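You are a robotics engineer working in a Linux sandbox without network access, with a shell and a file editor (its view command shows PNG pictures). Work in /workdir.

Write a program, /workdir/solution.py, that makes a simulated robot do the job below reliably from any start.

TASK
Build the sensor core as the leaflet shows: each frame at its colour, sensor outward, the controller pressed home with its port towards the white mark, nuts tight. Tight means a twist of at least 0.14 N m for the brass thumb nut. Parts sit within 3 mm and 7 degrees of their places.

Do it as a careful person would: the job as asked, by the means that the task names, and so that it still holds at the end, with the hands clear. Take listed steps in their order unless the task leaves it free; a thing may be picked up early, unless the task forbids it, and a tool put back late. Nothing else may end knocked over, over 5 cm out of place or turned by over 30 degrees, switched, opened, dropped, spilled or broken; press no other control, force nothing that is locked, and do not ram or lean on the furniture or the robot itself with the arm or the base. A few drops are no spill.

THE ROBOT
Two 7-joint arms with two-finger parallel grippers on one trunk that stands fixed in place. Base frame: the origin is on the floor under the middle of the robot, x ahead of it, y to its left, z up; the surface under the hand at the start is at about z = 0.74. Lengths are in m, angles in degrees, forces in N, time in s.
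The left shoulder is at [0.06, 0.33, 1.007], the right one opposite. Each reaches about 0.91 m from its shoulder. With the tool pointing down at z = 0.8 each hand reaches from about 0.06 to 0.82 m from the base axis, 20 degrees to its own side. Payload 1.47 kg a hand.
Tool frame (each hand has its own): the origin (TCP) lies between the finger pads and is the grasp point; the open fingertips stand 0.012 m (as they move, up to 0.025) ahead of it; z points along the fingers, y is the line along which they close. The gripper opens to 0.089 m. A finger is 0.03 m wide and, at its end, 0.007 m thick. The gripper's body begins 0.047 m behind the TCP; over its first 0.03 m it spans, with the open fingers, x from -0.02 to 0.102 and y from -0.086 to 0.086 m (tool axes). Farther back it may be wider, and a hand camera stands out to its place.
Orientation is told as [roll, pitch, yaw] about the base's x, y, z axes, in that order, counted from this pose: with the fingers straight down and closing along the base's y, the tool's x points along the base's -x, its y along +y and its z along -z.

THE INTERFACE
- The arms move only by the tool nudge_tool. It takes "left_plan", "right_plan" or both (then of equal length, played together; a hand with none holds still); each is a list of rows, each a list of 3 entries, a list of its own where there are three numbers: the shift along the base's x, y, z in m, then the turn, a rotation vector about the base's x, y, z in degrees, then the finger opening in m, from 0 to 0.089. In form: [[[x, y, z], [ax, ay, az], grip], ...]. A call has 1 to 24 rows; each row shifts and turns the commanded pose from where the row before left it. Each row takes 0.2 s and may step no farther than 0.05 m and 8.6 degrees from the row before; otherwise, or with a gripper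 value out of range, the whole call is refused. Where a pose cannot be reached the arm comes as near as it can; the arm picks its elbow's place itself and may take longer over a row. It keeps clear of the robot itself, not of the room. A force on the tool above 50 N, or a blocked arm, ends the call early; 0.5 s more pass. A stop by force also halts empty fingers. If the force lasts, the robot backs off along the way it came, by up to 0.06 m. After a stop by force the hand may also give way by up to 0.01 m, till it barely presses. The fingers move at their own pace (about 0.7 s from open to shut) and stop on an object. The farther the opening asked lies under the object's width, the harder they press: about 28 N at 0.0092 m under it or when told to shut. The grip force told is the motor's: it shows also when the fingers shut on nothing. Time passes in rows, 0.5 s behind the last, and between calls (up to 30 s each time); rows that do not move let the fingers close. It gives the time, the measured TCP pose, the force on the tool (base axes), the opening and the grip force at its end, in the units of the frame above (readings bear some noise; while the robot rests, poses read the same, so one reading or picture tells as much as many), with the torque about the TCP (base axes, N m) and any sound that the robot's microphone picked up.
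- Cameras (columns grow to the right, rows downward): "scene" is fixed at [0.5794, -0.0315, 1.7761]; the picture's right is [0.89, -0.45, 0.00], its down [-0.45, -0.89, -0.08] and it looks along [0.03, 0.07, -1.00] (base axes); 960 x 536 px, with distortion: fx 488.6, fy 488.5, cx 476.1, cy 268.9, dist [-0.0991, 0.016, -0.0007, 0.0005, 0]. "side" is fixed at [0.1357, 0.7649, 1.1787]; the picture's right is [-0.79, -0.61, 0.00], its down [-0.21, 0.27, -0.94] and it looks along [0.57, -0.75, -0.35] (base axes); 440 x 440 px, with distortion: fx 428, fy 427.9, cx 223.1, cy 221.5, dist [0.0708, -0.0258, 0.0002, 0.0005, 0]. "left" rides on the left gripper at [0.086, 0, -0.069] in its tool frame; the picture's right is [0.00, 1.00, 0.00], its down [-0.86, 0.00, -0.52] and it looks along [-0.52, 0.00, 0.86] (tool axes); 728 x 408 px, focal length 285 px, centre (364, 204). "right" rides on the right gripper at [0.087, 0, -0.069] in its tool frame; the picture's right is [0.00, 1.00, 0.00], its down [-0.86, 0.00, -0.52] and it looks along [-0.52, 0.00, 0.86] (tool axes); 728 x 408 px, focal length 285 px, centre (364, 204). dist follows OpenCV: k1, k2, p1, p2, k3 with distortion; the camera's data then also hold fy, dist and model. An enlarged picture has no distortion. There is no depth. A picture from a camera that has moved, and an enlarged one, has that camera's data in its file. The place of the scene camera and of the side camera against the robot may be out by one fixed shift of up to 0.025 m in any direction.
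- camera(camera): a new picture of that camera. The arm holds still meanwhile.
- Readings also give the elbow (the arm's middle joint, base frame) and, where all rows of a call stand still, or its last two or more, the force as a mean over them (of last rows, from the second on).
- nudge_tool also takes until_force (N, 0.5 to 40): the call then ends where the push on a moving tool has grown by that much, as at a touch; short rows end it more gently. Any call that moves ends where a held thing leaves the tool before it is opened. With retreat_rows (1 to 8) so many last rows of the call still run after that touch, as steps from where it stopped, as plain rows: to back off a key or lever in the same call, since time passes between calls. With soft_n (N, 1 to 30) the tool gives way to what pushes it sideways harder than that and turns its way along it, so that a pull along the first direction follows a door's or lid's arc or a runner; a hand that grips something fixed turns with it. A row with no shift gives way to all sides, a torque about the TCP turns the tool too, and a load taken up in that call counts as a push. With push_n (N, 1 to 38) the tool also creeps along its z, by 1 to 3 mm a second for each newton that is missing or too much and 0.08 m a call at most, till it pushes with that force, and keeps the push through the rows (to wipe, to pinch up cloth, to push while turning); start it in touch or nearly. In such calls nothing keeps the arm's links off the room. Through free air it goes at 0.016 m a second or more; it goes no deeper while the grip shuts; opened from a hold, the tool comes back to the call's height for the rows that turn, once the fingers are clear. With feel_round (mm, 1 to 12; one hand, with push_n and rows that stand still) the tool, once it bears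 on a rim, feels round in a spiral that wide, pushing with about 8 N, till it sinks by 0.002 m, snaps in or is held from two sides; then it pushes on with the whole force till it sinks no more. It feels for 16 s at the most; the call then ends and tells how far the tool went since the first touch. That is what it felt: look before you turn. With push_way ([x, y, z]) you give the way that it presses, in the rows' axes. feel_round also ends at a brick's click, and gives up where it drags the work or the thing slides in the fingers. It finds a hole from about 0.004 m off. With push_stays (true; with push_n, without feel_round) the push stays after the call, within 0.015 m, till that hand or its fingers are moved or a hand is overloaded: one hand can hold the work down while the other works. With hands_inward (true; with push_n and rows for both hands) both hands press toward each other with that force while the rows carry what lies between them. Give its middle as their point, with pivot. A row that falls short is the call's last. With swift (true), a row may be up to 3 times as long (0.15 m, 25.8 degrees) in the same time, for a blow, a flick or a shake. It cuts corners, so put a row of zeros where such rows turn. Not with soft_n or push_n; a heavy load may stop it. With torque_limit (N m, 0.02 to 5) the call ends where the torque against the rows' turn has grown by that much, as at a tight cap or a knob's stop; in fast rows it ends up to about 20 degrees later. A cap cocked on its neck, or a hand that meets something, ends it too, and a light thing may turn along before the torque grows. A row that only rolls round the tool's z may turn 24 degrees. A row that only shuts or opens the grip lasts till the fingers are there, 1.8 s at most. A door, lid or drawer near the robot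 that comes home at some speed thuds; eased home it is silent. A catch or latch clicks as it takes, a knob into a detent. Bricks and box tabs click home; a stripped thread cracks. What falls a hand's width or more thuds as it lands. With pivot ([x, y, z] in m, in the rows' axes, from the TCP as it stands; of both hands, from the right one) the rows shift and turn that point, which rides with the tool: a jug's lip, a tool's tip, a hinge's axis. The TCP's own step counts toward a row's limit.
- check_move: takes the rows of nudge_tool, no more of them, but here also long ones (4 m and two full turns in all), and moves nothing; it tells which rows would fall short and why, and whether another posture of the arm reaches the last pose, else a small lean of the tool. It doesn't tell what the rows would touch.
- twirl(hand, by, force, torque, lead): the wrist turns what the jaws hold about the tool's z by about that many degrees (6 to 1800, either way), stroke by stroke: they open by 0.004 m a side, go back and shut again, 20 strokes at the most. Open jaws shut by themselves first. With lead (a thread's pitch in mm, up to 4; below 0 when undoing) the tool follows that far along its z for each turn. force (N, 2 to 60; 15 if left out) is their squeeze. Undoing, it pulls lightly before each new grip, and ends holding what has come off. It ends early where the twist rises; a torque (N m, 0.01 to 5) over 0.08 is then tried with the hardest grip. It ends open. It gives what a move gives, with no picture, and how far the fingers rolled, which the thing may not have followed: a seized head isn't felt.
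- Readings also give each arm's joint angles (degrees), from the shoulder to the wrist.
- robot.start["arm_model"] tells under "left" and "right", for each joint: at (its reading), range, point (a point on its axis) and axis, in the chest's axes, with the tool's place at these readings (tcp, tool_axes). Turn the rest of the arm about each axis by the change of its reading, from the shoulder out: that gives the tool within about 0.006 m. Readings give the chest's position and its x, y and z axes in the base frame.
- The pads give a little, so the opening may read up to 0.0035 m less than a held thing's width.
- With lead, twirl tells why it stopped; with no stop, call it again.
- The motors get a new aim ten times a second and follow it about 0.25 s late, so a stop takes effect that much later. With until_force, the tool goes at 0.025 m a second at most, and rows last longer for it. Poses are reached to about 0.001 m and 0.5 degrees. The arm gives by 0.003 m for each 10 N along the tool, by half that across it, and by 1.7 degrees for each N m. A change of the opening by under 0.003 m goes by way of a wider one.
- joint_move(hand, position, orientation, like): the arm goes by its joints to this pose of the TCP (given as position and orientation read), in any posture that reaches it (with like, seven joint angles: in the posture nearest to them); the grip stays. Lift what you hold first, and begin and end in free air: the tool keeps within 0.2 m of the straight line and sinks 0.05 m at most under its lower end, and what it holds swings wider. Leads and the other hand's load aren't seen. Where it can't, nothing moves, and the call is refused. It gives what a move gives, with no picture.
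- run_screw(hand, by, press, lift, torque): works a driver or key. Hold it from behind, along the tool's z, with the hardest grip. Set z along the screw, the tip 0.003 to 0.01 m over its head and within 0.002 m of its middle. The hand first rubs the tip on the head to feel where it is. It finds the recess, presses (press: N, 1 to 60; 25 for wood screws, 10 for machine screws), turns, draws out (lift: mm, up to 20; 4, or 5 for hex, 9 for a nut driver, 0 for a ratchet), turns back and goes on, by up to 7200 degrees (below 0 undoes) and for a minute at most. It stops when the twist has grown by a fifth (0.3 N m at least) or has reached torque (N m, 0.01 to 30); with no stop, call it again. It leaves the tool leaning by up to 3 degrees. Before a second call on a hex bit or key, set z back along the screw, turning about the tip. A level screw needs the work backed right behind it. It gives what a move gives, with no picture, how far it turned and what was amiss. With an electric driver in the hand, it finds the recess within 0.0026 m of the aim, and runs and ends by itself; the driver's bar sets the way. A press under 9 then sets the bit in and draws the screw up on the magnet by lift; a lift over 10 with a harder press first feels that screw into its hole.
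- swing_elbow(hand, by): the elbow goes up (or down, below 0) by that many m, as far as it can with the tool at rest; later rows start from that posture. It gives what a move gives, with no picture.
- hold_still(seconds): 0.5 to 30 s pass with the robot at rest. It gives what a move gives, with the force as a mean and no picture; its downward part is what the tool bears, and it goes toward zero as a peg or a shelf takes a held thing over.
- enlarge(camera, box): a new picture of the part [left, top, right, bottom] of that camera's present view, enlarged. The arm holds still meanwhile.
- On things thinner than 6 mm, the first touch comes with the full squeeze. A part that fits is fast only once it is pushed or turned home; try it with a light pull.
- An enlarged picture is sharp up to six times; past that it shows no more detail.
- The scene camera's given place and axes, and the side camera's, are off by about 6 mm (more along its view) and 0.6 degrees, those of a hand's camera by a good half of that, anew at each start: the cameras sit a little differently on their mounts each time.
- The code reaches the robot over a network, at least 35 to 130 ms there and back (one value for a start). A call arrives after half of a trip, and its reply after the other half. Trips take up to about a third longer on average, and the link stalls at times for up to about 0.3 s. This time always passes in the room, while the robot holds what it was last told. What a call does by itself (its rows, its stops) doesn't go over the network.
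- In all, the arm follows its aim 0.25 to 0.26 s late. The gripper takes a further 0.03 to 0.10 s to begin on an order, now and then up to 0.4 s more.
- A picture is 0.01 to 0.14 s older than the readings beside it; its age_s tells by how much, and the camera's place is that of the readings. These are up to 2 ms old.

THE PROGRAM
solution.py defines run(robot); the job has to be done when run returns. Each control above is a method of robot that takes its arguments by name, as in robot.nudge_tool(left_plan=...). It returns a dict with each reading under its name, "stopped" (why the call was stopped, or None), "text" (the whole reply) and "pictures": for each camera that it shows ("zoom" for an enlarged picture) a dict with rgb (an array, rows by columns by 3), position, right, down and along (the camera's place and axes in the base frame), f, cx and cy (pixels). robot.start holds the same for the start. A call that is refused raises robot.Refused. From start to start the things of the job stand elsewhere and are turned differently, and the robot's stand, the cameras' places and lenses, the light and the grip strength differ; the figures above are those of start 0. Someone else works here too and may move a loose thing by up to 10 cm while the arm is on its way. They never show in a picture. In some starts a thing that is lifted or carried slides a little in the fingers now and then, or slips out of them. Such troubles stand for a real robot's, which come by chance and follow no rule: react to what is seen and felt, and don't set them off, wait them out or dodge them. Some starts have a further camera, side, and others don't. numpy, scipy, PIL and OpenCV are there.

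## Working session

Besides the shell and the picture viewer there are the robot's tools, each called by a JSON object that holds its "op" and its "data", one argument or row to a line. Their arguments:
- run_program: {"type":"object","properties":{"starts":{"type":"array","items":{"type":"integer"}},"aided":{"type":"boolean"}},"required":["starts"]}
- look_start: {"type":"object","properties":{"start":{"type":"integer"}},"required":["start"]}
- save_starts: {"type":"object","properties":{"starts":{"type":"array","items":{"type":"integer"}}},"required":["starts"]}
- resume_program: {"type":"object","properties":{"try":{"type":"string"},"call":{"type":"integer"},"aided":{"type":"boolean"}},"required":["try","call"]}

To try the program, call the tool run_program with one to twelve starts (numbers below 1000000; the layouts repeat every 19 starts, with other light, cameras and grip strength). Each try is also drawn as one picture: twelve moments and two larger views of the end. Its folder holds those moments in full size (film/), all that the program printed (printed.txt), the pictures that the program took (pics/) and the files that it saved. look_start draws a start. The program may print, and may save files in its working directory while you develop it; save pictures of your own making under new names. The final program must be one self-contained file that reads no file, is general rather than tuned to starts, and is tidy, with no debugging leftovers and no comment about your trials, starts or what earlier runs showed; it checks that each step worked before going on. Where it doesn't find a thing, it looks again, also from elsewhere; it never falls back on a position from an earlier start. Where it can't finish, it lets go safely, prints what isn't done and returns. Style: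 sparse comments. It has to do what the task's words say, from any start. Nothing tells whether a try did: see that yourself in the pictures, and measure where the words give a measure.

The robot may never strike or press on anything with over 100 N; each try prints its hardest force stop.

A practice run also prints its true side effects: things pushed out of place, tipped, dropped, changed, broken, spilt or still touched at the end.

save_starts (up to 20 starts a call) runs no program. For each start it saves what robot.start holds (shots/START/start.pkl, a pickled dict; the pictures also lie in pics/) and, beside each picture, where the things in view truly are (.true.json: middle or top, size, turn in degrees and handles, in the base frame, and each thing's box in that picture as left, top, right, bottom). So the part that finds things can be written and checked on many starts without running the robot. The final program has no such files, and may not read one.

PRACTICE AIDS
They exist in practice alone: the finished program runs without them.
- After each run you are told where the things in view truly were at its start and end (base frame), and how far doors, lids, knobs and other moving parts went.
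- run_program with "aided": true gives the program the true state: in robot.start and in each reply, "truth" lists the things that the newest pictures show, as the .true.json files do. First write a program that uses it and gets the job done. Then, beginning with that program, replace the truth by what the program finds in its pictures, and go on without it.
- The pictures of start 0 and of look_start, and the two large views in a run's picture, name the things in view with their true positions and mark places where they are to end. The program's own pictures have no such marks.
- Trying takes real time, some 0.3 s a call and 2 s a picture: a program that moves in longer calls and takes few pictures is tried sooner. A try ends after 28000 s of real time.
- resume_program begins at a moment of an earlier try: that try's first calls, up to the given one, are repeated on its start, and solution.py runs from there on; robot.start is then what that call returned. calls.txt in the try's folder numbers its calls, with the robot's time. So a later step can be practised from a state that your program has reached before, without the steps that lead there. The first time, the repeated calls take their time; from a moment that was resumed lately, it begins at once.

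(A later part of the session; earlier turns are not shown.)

```bash
cd /workdir && cat src/f_bench.py
```

```text
# ---------------------------------------------------------------- finding things

AREA = (0.58, 0.02), (0.33, 0.55)
WANTED = {BASE: 1, RACK: 1, STAND: 1, TOP: 1, DECK: 1, BATTERY: 1, MOTOR: 1, CONTROLLER: 1, NUT: 4}


def ball(middle, radius):
    return middle + np.vstack([np.eye(3), -np.eye(3)]) * radius


def around(points, margin):
    return np.vstack([points + shift for shift in ball(0, margin)])


def traces(before, after, size):
    """Up to three places where the table has gained a thing of about that size, the plainest first."""
    x, y = np.meshgrid(*(np.arange(middle - span, middle + span, MM) for middle, span in zip(*AREA)))
    points = np.dstack([x, y, np.full_like(x, TABLE + 0.01)])
    old, new = (sample(view.tones, view.project(points)) for view in (before, after))
    change, present = (np.linalg.norm(np.dstack(slopes(image, 1.3)), axis=-1) for image in (new - old, new))
    gain = cv2.GaussianBlur(ramp(np.minimum(change, present), 0.015, 0.05), (0, 0), 0.5 * size / MM)
    for _ in range(3):
        place = points[np.unravel_index(gain.argmax(), gain.shape)]
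        note("trace", place * 1e3, float(gain.max()))  #dbg
        if gain.max() > 0.03:
            yield place
        gain[np.linalg.norm(points - place, axis=-1) < 1.5 * size + 0.01] = 0


class Bench:
    """What lies where, and how the arms get about among it."""

    def __init__(self, robot):
        readings = dict(robot.start)
        self.robot, self.arms = robot, [Arm(robot, readings, name) for name in ("left", "right")]
        self.things, self.phantoms, self.scene_shift = [], [], np.zeros(3)
        self.core = self.before = None

    def other(self, arm):
        return self.arms[arm is self.arms[0]]

    def nearest(self, point):
        return min(self.arms, key=lambda arm: norm(arm.shoulder - point))

    def loose(self, kind):
        return [thing for thing in self.things if thing.kind is kind and not thing.seated]

    def near(self, point, reach, *but):
        return [thing.body for thing in self.things
                if thing not in but and norm(thing.middle - point) < reach + thing.kind.shape.radius]

    def clearance(self, points, *but):
        """How near the points come to any thing, up to 30 mm."""
        least = 0.03
        for thing in self.things:
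            close = points[np.linalg.norm(points - thing.middle, axis=1) < thing.kind.shape.radius + least]
            if thing not in but and len(close):
                least = min(least, thing.kind.shape.gap(apply(inv(thing.T), close)))
        return least

    def ceiling(self, *but):
        """The height at which one passes over everything that is not in a hand."""
        but = (*but, *(arm.load for arm in self.arms))
        return max([TABLE + ROD_TIP * MM, *(t.corners[:, 2].max() for t in self.things if t not in but)]) + 0.022

    def above_all(self, arm, T):
        """The pose raised till the hand and its load pass over everything."""
        points = apply(T, arm.hand[0].corners)
        if arm.load:
            points = np.vstack([points, apply(T @ arm.held, arm.load.kind.shape.corners)])
        return lifted(T, max(0, self.ceiling() - points[:, 2].min()))

    def rise(self, arm):
        top = self.above_all(arm, arm.aim)
        if top[2, 3] - arm.aim[2, 3] > 0.003:
            arm.move(top, step=0.02 if arm.load else 0.035)
            self.check_hold(arm)

    def cross(self, arm, goal, splits=3):
        """Goes by the joints, in halves where the hand would sag or the elbow would near the wall."""
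        now, angles = arm.read("joint angles"), arm.posture(goal)
        if angles is None:
            return arm.move(goal)
        path = np.linspace(now, angles, 11)
        sags = [self.above_all(arm, T)[2, 3] - T[2, 3] for T in (arm.linkage.forward(a)[0] for a in path)]
        rooms = [arm.elbow_room(a) for a in path]
        if splits and (max(sags) > sags[0] + 0.007 or min(rooms) < min(rooms[0], rooms[-1], 0.003) - 0.001):
            line = [arm.aim, *arm.line(arm.aim, goal, 0.005)]
            half = self.above_all(arm, line[len(line) // 2])
            return self.cross(arm, half, splits - 1) or self.cross(arm, goal, splits - 1)
        return arm.swing(goal, angles)

    def travel(self, arm, goal):
        """Up, across and carefully down."""
        self.rise(arm)
        over = self.above_all(arm, goal)
        stopped = self.cross(arm, over)
        if not stopped and over[2, 3] - goal[2, 3] > 0.003:
            stopped = arm.move(goal, step=0.01, until_force=8)
        shift, turn = arm.miss(goal, np.zeros(3))
        if stopped or norm(shift) > 0.012 or norm(turn) > 3:
            note("short", shift * 1e3, turn, arm.read("joint angles"), arm.wrist(goal), arm.stretch(goal), stopped)  #dbg
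            arm.aim = arm.T
            self.check_hold(arm)
            raise Trouble(f"the {arm.name} hand did not get there")

    def check_hold(self, arm):
        """Keeps track of the held thing; one that has gone is looked for under the last stretch of its way."""
        thing = arm.load
        if thing and arm.holds:
            thing.T = arm.T @ arm.held
        elif thing:
            thing.T = shifted(thing.T, (arm.T @ arm.held - thing.T)[:3, 3] / 2)
            thing.measured, thing.fallen, thing.score, arm.load = False, True, 1.0, None
            if not self.on_core(thing):
                thing.T = lifted(thing.T, TABLE - thing.corners[:, 2].min())
            raise Trouble(f"the {thing.kind.name} slipped out of the fingers")

    def on_core(self, thing):
        return self.core is not None and np.abs(apply(inv(self.core.T), thing.middle)[:2]).max() < 0.06

    def off_core(self, thing):
        """Whether a thing seen on the table has room there beside the base."""
        inner = thing.middle + 0.6 * (apply(thing.T, thing.kind.shape.skin) - thing.middle)
        return self.core is None or not self.on_core(thing) and BASE.shape.gap(apply(inv(self.core.T), inner)) > -0.002

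    def park(self, arm):
        if not arm.parked:
            self.travel(arm, arm.home)

    def stances(self, arm, point, wrists, distance, slant, **style):
        """The poses, with these windings of the wrist, from which the arm can look at the point."""
        for more, wrist in product((0, 12, 24), wrists):
            T = stance(point, heading(arm.shoulder - point) + arm.side * wrist, distance, slant + more, **style)
            if arm.reaches(T) and arm.reaches(self.above_all(arm, T)):
                yield self.above_all(arm, T)

    def look(self, arm, point, wrists, distance, slant, zoom=None, **style):
        T = next(self.stances(arm, point, wrists, distance, slant, **style), None)
        if T is None:
            T = next(self.stances(arm, point, range(35, 320, 15), distance + 0.08, slant + 6), None)
        if T is None:
            raise Trouble(f"the {arm.name} hand cannot look there")
        self.park(self.other(arm))
        self.travel(arm, T)
        return arm.view(zoom)

    def overview(self):
        for arm in self.arms:
            self.park(arm)
        picture = self.robot.start["pictures"]["scene"]
        whole = View(picture, shifted(camera_pose(picture), self.scene_shift))
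        tiles = []
        for (x0, x1), (y0, y1) in product(((0.24, 0.62), (0.53, 0.91)), ((-0.56, -0.12), (-0.2, 0.24), (0.16, 0.6))):
            box = zoom_box(whole.project(np.c_[rect(x0, x1, y0, y1), [TABLE] * 4]), whole.size)
            tiles.append(self.robot.enlarge(camera="scene", box=box)["pictures"]["zoom"])
        keep("overview", tiles=tiles)  #dbg
        return stitched(tiles, whole.camera)

    def remember(self):
        """Keeps a view of the table by which to tell where a thing has fallen."""
        self.before = self.overview()

    def lookouts(self):
        """Views of the whole table: from above, and then from either hand."""
        yield self.overview(), *AREA
        for wrists, x, y in product(((50, 70), (300, 280)), (0.44, 0.68), (-0.12, -0.34, 0.12, 0.36)):
            point = np.array([x, y, TABLE])
            yield self.look(self.nearest(point), point, wrists, 0.36, 22, ball(point, 0.17)), point[:2], 0.17

    def is_new(self, thing, *but):
        """Whether a sighting is within reach, and neither a thing that is known already nor a part of one."""
        if norm((thing.middle - self.nearest(thing.middle).shoulder)[:2]) > 0.82 and thing.kind.pinches:
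            return False
        for other in self.things + self.phantoms:
            if other in but:
                continue
            if other.kind is thing.kind and norm(other.middle - thing.middle) < 0.016:
                return False
            shape = other.kind.shape
            inside = np.abs(apply(inv(other.T), thing.middle) - shape.middle) < shape.corners.max(0) - shape.middle
            if other in self.things and not other.measured and other.kind is not STAND and inside[:2].all():
                return False
        return True

    def notice(self, kind, view, centre, span, rests=None):
        missing = WANTED.get(kind, 4 if kind is POSTS else 1) - sum(thing.kind is kind for thing in self.things)
        keep = 2 * missing + (8 if kind.shape.radius < 0.085 else 2)
        for thing in search(kind, view, centre, span, rests, keep) if missing else ():
            if missing and thing.score > 0.4 and self.is_new(thing) and self.off_core(thing):
                note("noticed", thing)  #dbg
                self.things.append(thing)
                missing -= 1

    def review(self, view, point, *but):
        """Corrects the places of the things near a point that were only seen from afar."""
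        for thing in self.things:
            if not thing.measured and thing not in but and norm(thing.middle - point) < 0.13 + thing.kind.shape.radius:
                better = refined(thing.kind, thing.T, [view], 0.015, (-2, 0, 2), self.near(thing.middle, 0.06, thing))
                if better.score > 0.5:
                    thing.T, thing.measured = better.T, True

    def aspects(self, arm, thing):
        """Windings of the wrist for two looks at a thing, and their slant; a frame is never seen edge-on."""
        if thing.kind not in FRAMES.values() or abs(thing.T[2, 2]) > 0.7:
            return (55, 40, 75), (140, 120, 300, 312), 24
        first = 30 + (arm.side * (heading(thing.T[:3, 2]) + 45 - heading(arm.shoulder - thing.middle)) - 30) % 90
        return (first, first + 12, first - 12), (first + 90, first + 75, (first + 270) % 360, first + 180), 44

    def guesses(self, thing, view):
        """Where a picture shows that the thing may be: where it was, under that, or somewhere near."""
        kind, point = thing.kind, thing.middle
        hiders = self.near(point, 0.2, thing)
        turns = [a + b for a in (0, 180)[:1 + (kind.period == 360)] for b in (-4, 0, 4)]
        falls = np.arange(0, thing.corners[:, 2].min() - TABLE, 0.02) if self.on_core(thing) else []
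        known = [refined(kind, lifted(thing.T, -fall), [view], 0.02, turns, hiders) for fall in (0, *falls[1:])]
        found = search(kind, view, point, 0.02, kind.rests, 1, hiders) if kind is NUT else []
        if max(guess.score for guess in known + found) < (0.75 if thing.fallen else 0.55):
            found += search(kind, view, point, 0.13, kind.rests, 3, hiders)
        return known + [guess for guess in found if self.off_core(guess)]

    def landings(self, thing, view):
        """How a picture shows that a fallen thing may lie at its place, on the table or on what stands there."""
        kind, point = thing.kind, thing.middle
        top = max([TABLE, *(apply(T, shape.corners)[:, 2].max() for shape, T in self.near(point, 0, thing))])
        rests = [lifted(rest, height) for rest in kind.rests for height in np.arange(0, top - TABLE + 0.01, 0.025)]
        return search(kind, view, point, 0.02 + kind.shape.radius / 2, rests, 2, self.near(point, 0.2, thing))

    def examine(self, thing, wide, guesses):
        """The best of some guesses at one spot, by a second look from another side."""
        middle = guesses[0].middle
        arm = self.nearest(middle)
        _, wrists, slant = self.aspects(arm, guesses[0])
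        close = self.look(arm, middle, wrists, 0.26, slant, around(guesses[0].corners, 0.02))
        views, hiders = [wide, close], self.near(middle, 0.1, thing)
        _, best = max((resolved(guess, views, hiders) for guess in guesses[:8]), key=FIRST)
        best = oriented(hunted(best, views, hiders) if best.edges < 0.5 else best, views, hiders)
        note("located", best, round(best.edges, 2), "from", guesses[:3], "was", thing)  #dbg
        snap("close", views, [best])  #dbg
        return best

    def sightings(self, thing, guessing, expected):
        """What close looks show of a thing; a poor match counts only just where the thing is expected."""
        arm, point, found = self.nearest(thing.middle), thing.middle, []
        wrists, _, slant = self.aspects(arm, thing)
        wide = self.look(arm, point, wrists, 0.3, slant, ball(point, thing.kind.shape.radius + 0.11))
        self.review(wide, point, thing)
        guesses = sorted((guess for guess in guessing(thing, wide) if guess.score > 0.25 and self.is_new(guess, thing)),
                         key=lambda guess: -guess.score)
        snap("wide", [wide], guesses[:1], [thing])  #dbg
        for _ in range(3):
            if guesses and not any(map(sure, found)):
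                here = [guess for guess in guesses if norm(guess.middle - guesses[0].middle) < 0.03]
                guesses = [guess for guess in guesses if guess not in here]
                found.append(self.examine(thing, wide, here))
        return [seen for seen in found
                if sure(seen) or expected and merit(seen) > 0.2 and norm((seen.middle - point)[:2]) < 0.03]

    def locate(self, thing):
        """Measures a thing from two sides, also if it has moved or fallen; tells whether it is there."""
        found, T = [], thing.T
        for place in traces(self.before, self.overview(), thing.kind.shape.radius) if thing.fallen else ():
            thing.T = pose(p=place)
            found += self.sightings(thing, self.landings, True)
            if any(map(sure, found)):
                break
        else:
            thing.T = T
            found += self.sightings(thing, self.guesses, thing.measured)
        if found:
            best = max(found, key=merit)
            thing.T, thing.score, thing.measured, thing.fallen = levelled(best), max(best.score, 0.6), True, False
        return bool(found)

    def find(self, kind):
        """A loose thing of that kind, measured from close by; one that is on the core comes first."""
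        lookouts = self.lookouts()
        while True:
            for thing in sorted(self.loose(kind), key=lambda t: (not self.on_core(t), -t.score)):
                if self.locate(thing):
                    return thing
                self.things.remove(thing)
                self.phantoms.append(thing)
            lookout = next(lookouts, None)
            if lookout is None:
                doubts, self.phantoms = self.phantoms, []
                raise (Trouble if doubts else Lost)(f"the {kind.name} is nowhere to be seen")
            self.notice(kind, *lookout, kind.rests)

    def move_core(self, T):
        back = inv(self.core.T)
        for thing in self.things:
            if thing.seated and thing is not self.core:
                thing.T = T @ back @ thing.T
        self.core.T = pose(rz(heading(T[:3, 0])), (*T[:2, 3], TABLE))

    def assembly(self):
        """The core as it stands, as one kind of thing; the frames have too much play to go by."""
        shape, back = Shape(), inv(self.core.T)
        shape.marks = BASE.shape.marks
        for thing in self.things:
            if thing.seated:
                edges = len(shape.rows)
                shape.include(thing.kind.shape, back @ thing.T)
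                if thing.kind not in (BASE, POSTS, TOP):
                    del shape.rows[edges:]
        return Kind("base", shape, 360, [np.eye(4)])

    def find_core(self, arm):
        """Looks for the core where it stood, and all over the table if it is gone."""
        kind, middle = self.assembly(), self.core.middle - EZ * 0.025
        wide = self.look(arm, middle, (55, 40), 0.36, 22, ball(middle, 0.2))
        guesses = [refined(kind, self.core.T, [wide], 0.035, (-3, 0, 3), step=0.002)]
        lookouts = chain([(wide, middle[:2], 0.14)], self.lookouts())
        while max(guess.score for guess in guesses) < 0.5:
            lookout = next(lookouts, None)
            if lookout is None:
                raise Lost("the base is nowhere to be seen")
            guesses += search(kind, *lookout)
        self.move_core(max(guesses, key=lambda guess: guess.score).T)
        self.core.measured = True
        note("core found", self.core, [g.score for g in guesses])  #dbg

    def calibrate(self, arm):
        """Finds how the hand's camera really sits, and where the base really is."""
        self.find_core(arm)
        middle, views = self.core.middle - EZ * 0.025, []
        for wrist, distance, slant, off_axis, aside in ((45, 0.27, 14, 24, 22), (95, 0.36, 38, 22, -18),
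                                                        (160, 0.27, 12, 12, 0), (230, 0.3, 20, 26, 20),
                                                        (280, 0.28, 30, 12, -22), (310, 0.38, 36, 24, 0)):
            wrists = [wrist + (a if wrist > 180 else -a) for a in (0, 20, 40, 60, 80)] + [50, 305]
            views.append(self.look(arm, middle, wrists, distance, slant, around(self.core.corners, 0.008),
                                   off_axis=off_axis, aside=aside))
        change, T = calibrate(BASE.shape, self.core.T, views)
        scores = [agreement(BASE.shape, T, [view]) for view in views]
        note("calibrated", arm.name, change, T, np.round(scores, 2))  #dbg
        snap("calib", views, [Thing(BASE, T)])  #dbg
        if min(scores) < 0.45:
            raise Trouble(f"the {arm.name} camera does not agree with itself")
        arm.mount = arm.mount @ change
        self.move_core(T)

    def survey(self):
        """Finds the base and all that is in plain sight."""
        for view, centre, span in self.lookouts():
            for kind in WANTED:
                self.notice(kind, view, centre, span)
            if all(self.loose(kind) for kind in (BASE, STAND, RACK)):
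                break
        else:
            raise Lost("the base, the posts or the frames are nowhere to be seen")
        (self.core,), (stand,), (rack,) = (self.loose(kind) for kind in (BASE, STAND, RACK))
        self.core.seated = self.core.measured = True
        self.things += [Thing(POSTS, stand.T @ at(24, y, 8), 0.6) for y in (72, 24, -24, -72)]
        slots = [rack.T @ at(0, y, 45.8) @ pose(rot(EX * 90)) for y in SLOTS]
        self.things += [Thing(kind, T, 0.6) for kind, T in zip(FRAMES.values(), slots)]
        snap("survey", [view], self.things)  #dbg

    def align_scene(self, seen):
        """Corrects what the fixed camera showed by the base's true place, and learns how far the table goes."""
        shift = (self.core.T - seen)[:3, 3] * (1, 1, 0)
        if norm(shift) < 0.035:
            self.scene_shift = shift
            for thing in self.things:
                if thing is not self.core:
                    thing.T = shifted(thing.T, shift)
        right = self.arms[1]
        right.wall = min(right.wall, *(thing.middle[1] - 0.15 for thing in self.things if thing.score >= 0.6))

    def sort_frames(self):
        """Tells which frame stands in which slot of the rack."""
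        frames = [thing for thing in self.things if thing.kind in FRAMES.values()]
        (rack,) = self.loose(RACK)
        middle = np.mean([frame.middle for frame in frames], 0)
        views = [self.look(self.nearest(middle), middle, wrists, 0.34, 36, ball(middle, 0.12))
                 for wrists in ((45, 60), (110, 90, 300))]
        found = refined(RACK, rack.T, views, 0.02, (-2, 0, 2), [frame.body for frame in frames])
        if found.score < 0.4:
            found = max([found, *search(RACK, views[0], middle[:2], 0.13)], key=lambda thing: thing.score)
        note("rack", found)  #dbg
        back = inv(rack.T)
        for thing in (rack, *frames):
            thing.T, thing.measured = found.T @ back @ thing.T, True
        options = []
        for frame in frames:
            hiders = self.near(middle, 0.1, frame)
            (_, T), = sweep(frame.kind.shape, [frame.T], views, grid(0.006, 0.001), 0.001, hiders, 1)
            frame.T = fit(frame.kind.shape, T, views, FREE, hiders=hiders)[1]
            ways = [(kind, faced(kind, frame.T, views, hiders, 0)) for kind in FRAMES.values()]
            options.append([Thing(kind, T, tint(kind.shape, T, views, hiders)) for kind, T in ways])
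        orders = ([row[k] for row, k in zip(options, order)] for order in permutations(range(4)))
        for frame, seen in zip(frames, max(orders, key=lambda order: sum(seen.score for seen in order))):
            frame.kind, frame.T = seen.kind, seen.T
        note("frames", frames, [np.round([t.score for t in row], 2) for row in options])  #dbg
        snap("frames", views, [*frames, rack])  #dbg
```

```bash
cd /workdir && cat src/e_kinds.py src/d_arm.py
```

```text
# ---------------------------------------------------------------- the kinds of things

@dataclass(frozen=True)
class Pinch:
    """A place to grip, in mm: the fingers close along `across` with their tips `depth` past the centre.

    With no depth, the place is so thin that only the corners of slanting fingers get a hold on it.
    """
    centre: tuple
    across: tuple
    width: float
    depth: float
    cost: float = 0
    slope: float = 0.6

    @property
    def opening(self):
        return (self.width + (14 if self.depth else 9)) * MM

    def held(self, y, z, share=1.0, aside=0.0):
        """The thing's pose in the tool frame, from the tool's y and z in the thing's frame."""
        x = np.cross(y, z)
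        lead = z * self.depth * share + x * aside if self.depth else -0.8 * z - 15 * x * np.sign(x[2] * z[2])
        return inv(pose(np.c_[x, y, z], (self.centre + lead) * MM - z * fingertip(self.width * MM)))


@dataclass(eq=False)
class Kind:
    """A rest is a pose in which the thing can lie on the table.

    It is the same after `period` degrees about its z, and after the half turn `swap` if it has one.
    """
    name: str
    shape: Shape
    period: float
    rests: list
    pinches: tuple = ()
    swap: tuple = None

    def spun(self, T, turn):
        return turned(T, T[:3, :3] @ turn, apply(T, self.shape.middle * (0, 0, self.period != 360)))

    @property
    def stable(self):
        return [rest for rest in self.rests if np.abs(rest[2, :3]).max() > 0.98]

    def tipping(self, rest):
        """From how far off a rest the thing still drops back into it, with a good margin."""
        corners = apply(rest, self.shape.corners)
        return 0.55 * np.degrees(np.arctan2(np.ptp(corners[:, :2], axis=0).min(), np.ptp(corners[:, 2])))

    def tipped(self, T, rest):
        """By how many degrees a pose is off a rest."""
        if self.period == 1:
            return abs(between(T[2, :3], EZ) - between(rest[2, :3], EZ))
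        return between(T[2, :3], rest[2, :3])

    def headings(self, rest, step):
        period = self.period if abs(rest[2, 2]) > 0.99 else 360
        return np.linspace(0, period, int(period / step) + 1, endpoint=False)


@dataclass(eq=False)
class Thing:
    kind: Kind
    T: np.ndarray
    score: float = 0.0
    measured: bool = False
    seated: bool = False
    edges: float = 0.0
    fallen: bool = False

    @property
    def body(self):
        return self.kind.shape, self.T

    @property
    def middle(self):
        return apply(self.T, self.kind.shape.middle)

    @property
    def corners(self):
        return apply(self.T, self.kind.shape.corners)


def resting(shape, turn=(0, 0, 0), height=0.0):
    R = rot(turn)
    middle = R @ shape.middle
    return pose(R, (-middle[0], -middle[1], height * MM - (shape.corners @ R[2]).min()))


def kind(name, shape, period, rests, *pinches, swap=None):
    return Kind(name, shape, period, [resting(shape, *rest) for rest in rests], pinches, swap)


def all_round(height, width, depth, step, cost=0):
    return [Pinch((0, 0, height), tuple(towards(a)), width, depth, cost) for a in range(0, 180, step)]


X, Y, Z = (1, 0, 0), (0, 1, 0), (0, 0, 1)
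UPRIGHT, RAISED, TOPPLED, FLIPPED = ((0, 0, 0), 0), ((0, 0, 0), 8), ((90, 0, 0), 0), ((180, 0, 0), 0)
ON_SIDE, ON_END = [TOPPLED, ((-90, 0, 0), 0)], [((0, 90, 0), 0), ((0, -90, 0), 0)]
FALLEN = [((tilt, 0, 0), height) for tilt in range(0, 76, 15) for height in (0, 22)]
BASE = kind("base", base_shape(), 360, [UPRIGHT], Pinch((-38.5, 0, 33), X, 6.8, 9), Pinch((38.5, 0, 33), X, 6.8, 9))
BATTERY = kind("battery", battery_shape(), 360, [UPRIGHT, FLIPPED, *ON_SIDE, *ON_END],
               Pinch((0, 0, 10.5), Y, 27.4, 5), Pinch((0, 0, 10.5), X, 62.4, 5, 20))
MOTOR = kind("motor", motor_shape(), 180, [UPRIGHT, FLIPPED, ON_SIDE[0], ON_END[0]], *all_round(13, 34.8, 6, 90))
DECK = kind("deck", deck_shape(), 360, [((0, 0, 0), 10), UPRIGHT, FLIPPED],
            Pinch((0, 0, 7), Y, 29, 3.5), Pinch((0, 0, 0.8), Y, 44, 3, 8),
            Pinch((0, 12.75, 7), X, 40, 2.5, 15), Pinch((0, -12.75, 7), X, 40, 2.5, 15))
CONTROLLER = kind("controller", controller_shape(), 360, [UPRIGHT, FLIPPED, ((80, 0, 0), 0), ((-80, 0, 0), 0)],
                  Pinch((0, 0, 8.8), Y, 29.1, 4), Pinch((0.2, 0, 9.5), X, 52.2, 4.5, 20))
POSTS = kind("post", post_shape(), 90, [RAISED, UPRIGHT, TOPPLED], *all_round(70, 17.8, 10, 90),
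             *all_round(56, 17.8, 10, 90, 30), *all_round(42, 17.8, 10, 90, 60), swap=(180, 0, 0))
TOP_BAR = Pinch((0, 37.3, 0), Z, 2, 10, slope=0.72)
BARS = [Pinch(tuple(37.35 * way), tuple(way), 8.3, 0, slope=0.3) for way in (EX, -EX, -EY)]
FRAMES = {colour: kind(f"{colour} frame", frame_shape(colour), 360, [((90, 0, 0), 4.3), *FALLEN, FLIPPED],
                       TOP_BAR, *BARS, swap=(0, 0, 180)) for colour in SIDES}
TOP = kind("top frame", top_shape(), 90, [UPRIGHT], *all_round(19, 22, 9, 45))
NUT = kind("nut", nut_shape(), 1, [UPRIGHT, RAISED, FLIPPED, ((180, 0, 0), 8), ((48, 0, 0), 0), ((132, 0, 0), 0), TOPPLED],
           *all_round(8, 22, 4, 15))
COLLAR = collar_shape()
STAND = kind("stand", stand_shape(), 360, [UPRIGHT])
RACK = kind("rack", rack_shape(), 180, [UPRIGHT])

LEVEL, FREE, LOOSE = (5, 5, 0.01, 0.002, 0.002, 5), (4, 4, 4, 5, 5, 5), (8, 8, 8, 15, 15, 15)
WIDE = 5, 4, 2.5, 1.6, 1, 0.6


def judged(kind, T, views, hiders=(), play=LEVEL, reaches=(1.6, 1.0, 0.6)):
    """The thing as fitted from that pose, scored by its edges and its colours."""
    edges, T = fit(kind.shape, T, views, play, hiders=hiders, reaches=reaches)
    return Thing(kind, T, np.sqrt(edges * max(0.0, tint(kind.shape, T, views, hiders))), edges=edges)


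def merit(thing):
    return thing.score * thing.edges


def sure(thing):
    return thing.edges > 0.58 and thing.score > (0.3 if thing.edges > 0.68 else 0.45)


def levelled(thing):
    """The pose without the small tilt that a fit leaves on a thing that rests."""
    for rest in thing.kind.stable:
        up = thing.T[:3, :3] @ rest[2, :3]
        if between(up, EZ) < np.degrees(0.0009 / thing.kind.shape.radius):
            return turned(thing.T, np.degrees(np.cross(up, EZ)), thing.middle)
    return thing.T


def refined(kind, T, views, span, turns, hiders=(), play=LEVEL, step=0.0015):
    """The best fit near a pose, within a span and over the given turns about the vertical."""
    middle = apply(T, kind.shape.middle)
    poses = [turned(T, EZ * angle, middle) for angle in turns]
    found = sweep(kind.shape, poses, views, grid(span, step), step, hiders, keep=min(3, len(poses)))
    return max((judged(kind, T, views, hiders, play) for _, T in found), key=lambda thing: thing.score)


def search(kind, view, centre, span, rests=None, keep=3, hiders=()):
    """Things of a kind in a picture, the likeliest first."""
    fine, found = np.degrees(0.0025 / kind.shape.radius), []
    seeds = [(score, T, rest) for rest in (kind.rests[:1] if rests is None else rests)
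             for score, T in spots(kind.shape, rest, kind.headings(rest, max(6, 1.5 * fine)), view, centre, span, keep)]
    seeds.sort(key=lambda seed: -seed[0])
    for score, T, rest in seeds[:keep + 8]:
        if score > 0.4 * seeds[0][0]:
            turns = kind.headings(rest, fine)
            if kind.shape.radius > 0.085 or kind.swap and len(turns) > 100:
                turns = np.arange(-6, 7) * fine
            found.append(refined(kind, T, [view], 0.009, turns, hiders))
    return sorted(found, key=lambda thing: -thing.score)


def hunted(thing, views, hiders):
    """A poor fit made better, if that can be done by turns and shifts about all axes from coarse to fine."""
    shape, poses = thing.kind.shape, [thing.T]
    turns, shifts = (np.array(list(product(range(-n, n + 1), repeat=3))) for n in (1, 3))
    for step in np.array([3, 3, 3, 2, 2, 1.2]) * shape.radius / 50:
        poses = [turned(T, turn * np.degrees(2.5 * step / shape.radius), apply(T, shape.middle))
                 for T in poses for turn in turns]
        poses = [T for _, T in sweep(shape, poses, views, shifts * step, step, hiders, 3)]
    return max([thing, *(judged(thing.kind, T, views, hiders, LOOSE, WIDE[2:]) for T in poses)],
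               key=lambda option: option.edges * (option.score + 0.2))


def resolved(guess, views, hiders):
    """The thing as several pictures show it, from a guess out of the first; also how well that bears out."""
    kind, ray = guess.kind, unit(guess.middle - views[0].eye)
    level = refined(kind, guess.T, views, 0.006, [0], hiders)
    free = judged(kind, level.T, views, hiders, FREE)
    if free.edges < 0.5:
        poses = [shifted(guess.T, ray * depth) for depth in np.arange(-0.05, 0.03, 0.004)]
        for _, T in sweep(kind.shape, poses, views, grid(0.004, 0.002), 0.002, hiders, 2):
            free = max(free, judged(kind, T, views, hiders, LOOSE, WIDE), key=merit)
    return merit(level) + merit(free), free


def oriented(thing, views, hiders):
    """The thing the way round that the pictures show, where it looks much the same another way round."""
    kind = thing.kind
    if kind is NUT and abs(thing.T[2, 2]) > 0.5:
        over = turned(thing.T, thing.T[:3, 0] * 180, apply(thing.T, EZ * 7.75 * MM))
        flipped, upright = sorted((thing, judged(kind, over, views, hiders, FREE)), key=lambda nut: nut.T[2, 2])
        return flipped if agreement(COLLAR, flipped.T, views, hiders) > 0.3 else upright
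    if kind.period < 360:
        return thing
    if kind not in FRAMES.values():
        return max(thing, refined(kind, kind.spun(thing.T, EZ * 180), views, 0.003, [0], hiders, FREE), key=merit)
    turns = (0, 90) if abs(thing.T[2, 2]) > 0.3 else (0,)
    poses = [faced(kind, kind.spun(thing.T, EZ * turn), views, hiders, 0) for turn in turns]
    return max((judged(kind, T, views, hiders, FREE) for T in poses), key=lambda option: option.edges)


def faced(kind, T, views, hiders, doubt):
    """A frame's pose with the sensor on the side where the pictures show it, if they leave no doubt."""
    views = [view for view in views if abs(unit(view.eye - T[:3, 3]) @ T[:3, 2]) > 0.22]
    other = kind.spun(T, EY * 180)
    return other if tint(kind.shape, other, views, hiders) > tint(kind.shape, T, views, hiders) + doubt else T


@dataclass(frozen=True, eq=False)
class Step:
    """A part's seat in the core, how far above it the fit begins (mm), and the tool's greatest lean there."""
    kind: Kind
    seat: np.ndarray
    entry: float
    lean: float

    def seats(self):
        return [self.seat @ at(yaw=a) for a in range(0, 360, max(15, int(self.kind.period)))]


RODS = quarters([ROD, ROD])
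FOOT = np.array([(x, y, 0.006) for x, y in product(np.linspace(-0.07, 0.07, 15), repeat=2)])
STEPS = [
    Step(BATTERY, at(0, -19, FLOOR), 4.1, 20),
    Step(MOTOR, at(0, 19.5, FLOOR - 0.3), 4.4, 20),
    Step(DECK, at(0, 0, SUPPORT), 5.7, 16),
    Step(CONTROLLER, at(0, 0, SUPPORT + 3.9), 6.2, 8),
    *(Step(POSTS, at(x, y, FLOOR), ROD_TIP - FLOOR, 25) for x, y in RODS),
    *(Step(FRAMES[colour], at(yaw=SIDES[colour] + 90) @ at(0, -ROD, FLOOR + 42.2) @ pose(rot(EX * 90)), 71.8, 50)
      for colour in ("blue", "green", "red", "yellow")),
    Step(TOP, at(0, 0, FLOOR + POST), ROD_TIP - FLOOR - POST, 20),
    *(Step(NUT, at(x, y, FLOOR + POST + 3), ROD_TIP - FLOOR - POST - 3, 1) for x, y in RODS),
]

# ---------------------------------------------------------------- the arms

LENS = np.array([0.0866, 0, -0.0693])
LENS_AXES = np.array([[0, -0.8563, -0.5165], [1, 0, 0], [0, -0.5165, 0.8563]])
OPEN = 0.089


def tool(p, yaw, lean=(0, 0, 0)):
    return pose(rot(lean) @ rz(yaw) @ DOWN, p)


def split(T):
    """A tool pose's lean from straight down, as a rotation vector, and its yaw."""
    lean = unit(np.cross(-EZ, T[:3, 2])) * between(-EZ, T[:3, 2])
    return lean, heading(rot(-lean) @ T[:3, 1]) - 90


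def lean_of(T):
    return between(T[:3, 2], -EZ)


def footprint(T):
    """Where the tool and its camera stand over the table."""
    return apply(T, [-0.1 * EZ, LENS])[:, :2]


def way_out(T):
    """The steepest way up that runs between the fingers."""
    return unit(EZ - T[:3, 1] * T[2, 1])


def backed(T, distance):
    return shifted(T, way_out(T) * distance)


def stance(point, azimuth, distance, slant=20.0, off_axis=20.0, aside=0.0):
    """The tool pose whose camera sees the point from that azimuth, at that slant from the vertical."""
    R = rz(azimuth + 180) @ rot(EY * (off_axis - slant)) @ DOWN
    return pose(R, point - R @ (LENS + distance * rot(-EY * off_axis) @ rot(EX * aside) @ EZ))


def zoom_box(pixels, size):
    """A box of the picture's proportions round the pixels."""
    low, high = np.clip(pixels.min(0), 0, size), np.clip(pixels.max(0), 0, size)
    half = size * np.clip(((high - low + 8) / size).max(), 1 / 6, 1) / 2
    middle = np.clip((low + high) / 2, half, size - half)
    return [int(round(v)) for v in (*(middle - half), *(middle + half))]


def camera_pose(picture):
    u, _, vt = np.linalg.svd(np.array([picture["right"], picture["down"], picture["along"]]).T)
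    return pose(u @ vt, picture["position"])


HOMES = {1: tool((0.27, 0.46, 1.02), 70), -1: tool((0.31, -0.33, 1.02), -38)}


class Linkage:
    """An arm's joints, from their axes and the tool's pose at one set of angles."""

    def __init__(self, model, chest, T):
        self.zero, self.T = np.array(model["at"]), T
        self.points, self.axes = apply(chest, model["point"]), model["axis"] @ chest[:3, :3].T

    def forward(self, angles):
        """The tool's pose, and a point and the direction of each joint's axis."""
        T, points, axes = np.eye(4), [], []
        for point, axis, angle in zip(self.points, self.axes, angles - self.zero):
            points.append(apply(T, point))
            axes.append(T[:3, :3] @ axis)
            T = T @ turned(np.eye(4), unit(axis) * angle, point)
        return T @ self.T, np.array(points), np.array(axes)

    def solve(self, goal, angles):
        """Angles near the given ones that reach the goal with the first joint kept; or None."""
        angles = np.array(angles, float)
        for _ in range(25):
            T, points, axes = self.forward(angles)
            error = np.r_[goal[:3, 3] - T[:3, 3], 0.2 * np.radians(rotvec(goal[:3, :3] @ T[:3, :3].T))]
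            if norm(error) < 2e-4:
                return angles
            J = np.c_[np.cross(axes, T[:3, 3] - points), 0.2 * axes][1:]
            step = np.degrees(np.linalg.solve(J @ J.T + 2e-5 * np.eye(6), J @ error))
            angles[1:] += step * min(1, 20 / np.abs(step).max())
        return None


class Arm:
    def __init__(self, robot, readings, name):
        self.robot, self.readings, self.name = robot, readings, name
        self.side = 1 if name == "left" else -1
        self.shoulder = np.array([0.06, 0.33 * self.side, 1.007])
        self.grip, self.aim, self.mount = min(self.gap, OPEN), self.T, np.eye(4)
        self.lens = robot.start["pictures"][name]
        self.load = self.held = self.pinch = None
        self.heard = ""
        chest = pose(np.array(readings["chest axes"]).T, readings["chest position"])
        self.linkage, self.wall = Linkage(readings["arm_model"][name], chest, self.T), -0.48
        self.home, self.avoid = HOMES[self.side], footprint(HOMES[-self.side])

    def read(self, what):
        return np.array(self.readings[f"{self.name}_{what}"], float)

    @property
    def T(self):
        R = Rotation.from_euler("xyz", self.read("orientation"), degrees=True).as_matrix()
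        return pose(R @ DOWN, self.read("position"))

    @property
    def gap(self):
        return float(self.read("finger_gap"))

    @property
    def force(self):
        return self.read("ft_force")

    @property
    def parked(self):
        return norm(self.T[:3, 3] - self.home[:3, 3]) < 0.02

    @property
    def holds(self):
        return self.gap > max(0.0006, self.pinch.width * MM - 0.005)

    def call(self, control, **arguments):
        reply = getattr(self.robot, control)(**arguments)
        self.readings.update(reply)
        self.heard += str(reply.get("heard", ""))
        return reply

    def wrist(self, T):
        """How far the wrist is wound, from 0 to 360; at both ends the camera faces the shoulder."""
        return (self.side * (split(T)[1] - heading(T[:3, 3] - self.shoulder)) + 10) % 360 - 10

    def stretch(self, T):
        d = T[:3, 3] - 0.247 * T[:3, 2] - self.shoulder
        axial = d @ T[:3, 2]
        return np.hypot(axial, norm(d - axial * T[:3, 2]) - 0.076)

    def posture(self, T):
        """Joint angles for a pose, with the elbow as upright as the wall lets it be."""
        azimuth = -self.side * heading(T[:3, 3] - 0.247 * T[:3, 2] - self.shoulder)
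        angles = self.linkage.solve(T, [azimuth, 0, 0, 110, 0, 70, self.wrist(T) - 180])
        for _ in range(14):
            if angles is None or self.elbow_room(angles) > 0.025:
                break
            inward = self.linkage.solve(T, angles + np.eye(7)[0] * 4 * np.sign(angles[1]))
            if inward is None or abs(inward[6]) > 172 or self.elbow_room(inward) < self.elbow_room(angles) + 0.0005:
                break
            angles = inward
        return None if angles is None or abs(angles[6]) > 174 else angles

    def elbow_room(self, angles):
        return self.linkage.forward(angles)[1][3, 1] - 0.135 - self.wall

    def swing(self, T, angles):
        """Goes to a pose by the joints."""
        orientation = Rotation.from_matrix(T[:3, :3] @ DOWN).as_euler("xyz", degrees=True)
        try:
            reply = self.call("joint_move", hand=self.name, position=T[:3, 3].tolist(),
                              orientation=orientation.tolist(), like=angles.tolist())
        except self.robot.Refused as why:
            note("refused", why)  #dbg
            return self.move(T)
        if np.abs(self.read("joint angles") - angles).max() > 8: note("posture", angles, self.read("joint angles"))  #dbg
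        self.aim = self.T if reply["stopped"] else T
        return reply["stopped"]

    def line(self, start, goal, step):
        """Poses from start to goal, turning the way round that the wrist can go."""
        (lean0, yaw0), (lean1, yaw1) = split(start), split(goal)
        swing = wrap(heading(goal[:3, 3] - self.shoulder) - heading(start[:3, 3] - self.shoulder))
        turn = self.side * (self.wrist(goal) - self.wrist(start)) + swing
        shift = goal[:3, 3] - start[:3, 3]
        count = int(max(norm(shift) / step, (norm(lean1 - lean0) + abs(turn)) / 7.5)) + 1
        return [tool(start[:3, 3] + shift * s, yaw0 + turn * s, lean0 + (lean1 - lean0) * s)
                for s in np.arange(1, count + 1) / count]

    def rows(self, start, poses):
        return [[(b[:3, 3] - a[:3, 3]).tolist(), rotvec(b[:3, :3] @ a[:3, :3].T).tolist(), self.grip]
                for a, b in zip([start, *poses], poses)]

    def play(self, rows, **options):
        for k in range(0, len(rows), 24):
            reply = self.call("nudge_tool", **{f"{self.name}_plan": rows[k:k + 24]}, **options)
            if reply["stopped"]:
                note("stop", self.name, reply["stopped"], self.force)  #dbg
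                self.aim = self.T
                break
            for shift, turn, _ in rows[k:k + 24]:
                self.aim = pose(rot(turn) @ self.aim[:3, :3], self.aim[:3, 3] + shift)
        return reply["stopped"]

    def move(self, *goals, step=0.04, **options):
        poses = [self.aim]
        for goal in goals:
            poses += self.line(poses[-1], goal, step)
        return self.play(self.rows(poses[0], poses[1:]), **options)

    def miss(self, goal, point):
        """The shift of a point in the tool frame, and the turn, that are left to reach the goal."""
        return apply(goal, point) - apply(self.T, point), rotvec(goal[:3, :3] @ self.T[:3, :3].T)

    def steer(self, shift, turn, point, count=1, **options):
        """Shifts that point and turns about it; turns finer than the arm can make are left out."""
        turn = np.clip(np.where(np.abs(turn) > 0.3, 0.8 * turn, 0), -5, 5)
        lever = self.T[:3, :3] @ point
        shift = shift + lever - rot(turn) @ lever
        count = max(count, int(norm(shift) / 0.02) + 1)
        return self.play([[(shift / count).tolist(), (turn / count).tolist(), self.grip]] * count, **options)

    def settle(self, goal, point=np.zeros(3), within=0.7 * MM):
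        for _ in range(6):
            shift, turn = self.miss(goal, point)
            if np.abs(shift).max() < within and np.abs(turn).max() < 0.45:
                return
            self.steer(0.8 * shift, turn, point)

    def fingers(self, opening):
        self.grip = float(np.clip(opening, 0, OPEN))
        self.play(self.rows(self.aim, [self.aim]))

    @property
    def hand(self):
        return hand_shape(round(self.gap / MM)), self.T

    def reaches(self, T):
        return (self.stretch(T) < 0.638 and abs(self.wrist(T) - 180) < (165 if self.side > 0 else 152)
                and norm((T[:3, 3] - 0.247 * T[:3, 2] - self.shoulder)[:2]) > 0.2
                and apply(T, hand_shape(89).corners)[:, 1].min() - 0.02 > self.wall
                and (np.linalg.norm(footprint(T)[:, None] - self.avoid, axis=-1) > [[0.21, 0.18], [0.18, 0.15]]).all())

    def works(self, T, height):
        return self.reaches(T) and self.reaches(lifted(T, height))

    def suits(self, T):
        """A tool that leans far needs a closer check of the joints."""
        if lean_of(T) < 20:
            return True
        angles = self.posture(T)
        return angles is not None and abs(angles[6]) < 168 and self.elbow_room(angles) > 0.015

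    def view(self, points=None, *hiders):
        """A picture from the hand's camera, enlarged round the points if there are any."""
        self.call("hold_still", seconds=0.5)
        if points is None:
            picture = self.robot.camera(camera=self.name)["pictures"][self.name]
        else:
            whole = View(self.lens, self.T @ pose(LENS_AXES, LENS) @ self.mount)
            box = zoom_box(whole.project(points), whole.size)
            picture = self.robot.enlarge(camera=self.name, box=box)["pictures"]["zoom"]
        axes = camera_pose(picture)[:3, :3]
        camera = pose(axes, self.T[:3, 3] + axes @ LENS_AXES.T @ LENS)
        fingers = Shape()
        fingers.solids = self.hand[0].solids[:6]
        return View(picture, camera @ self.mount, [(fingers, self.T), *hiders])
```

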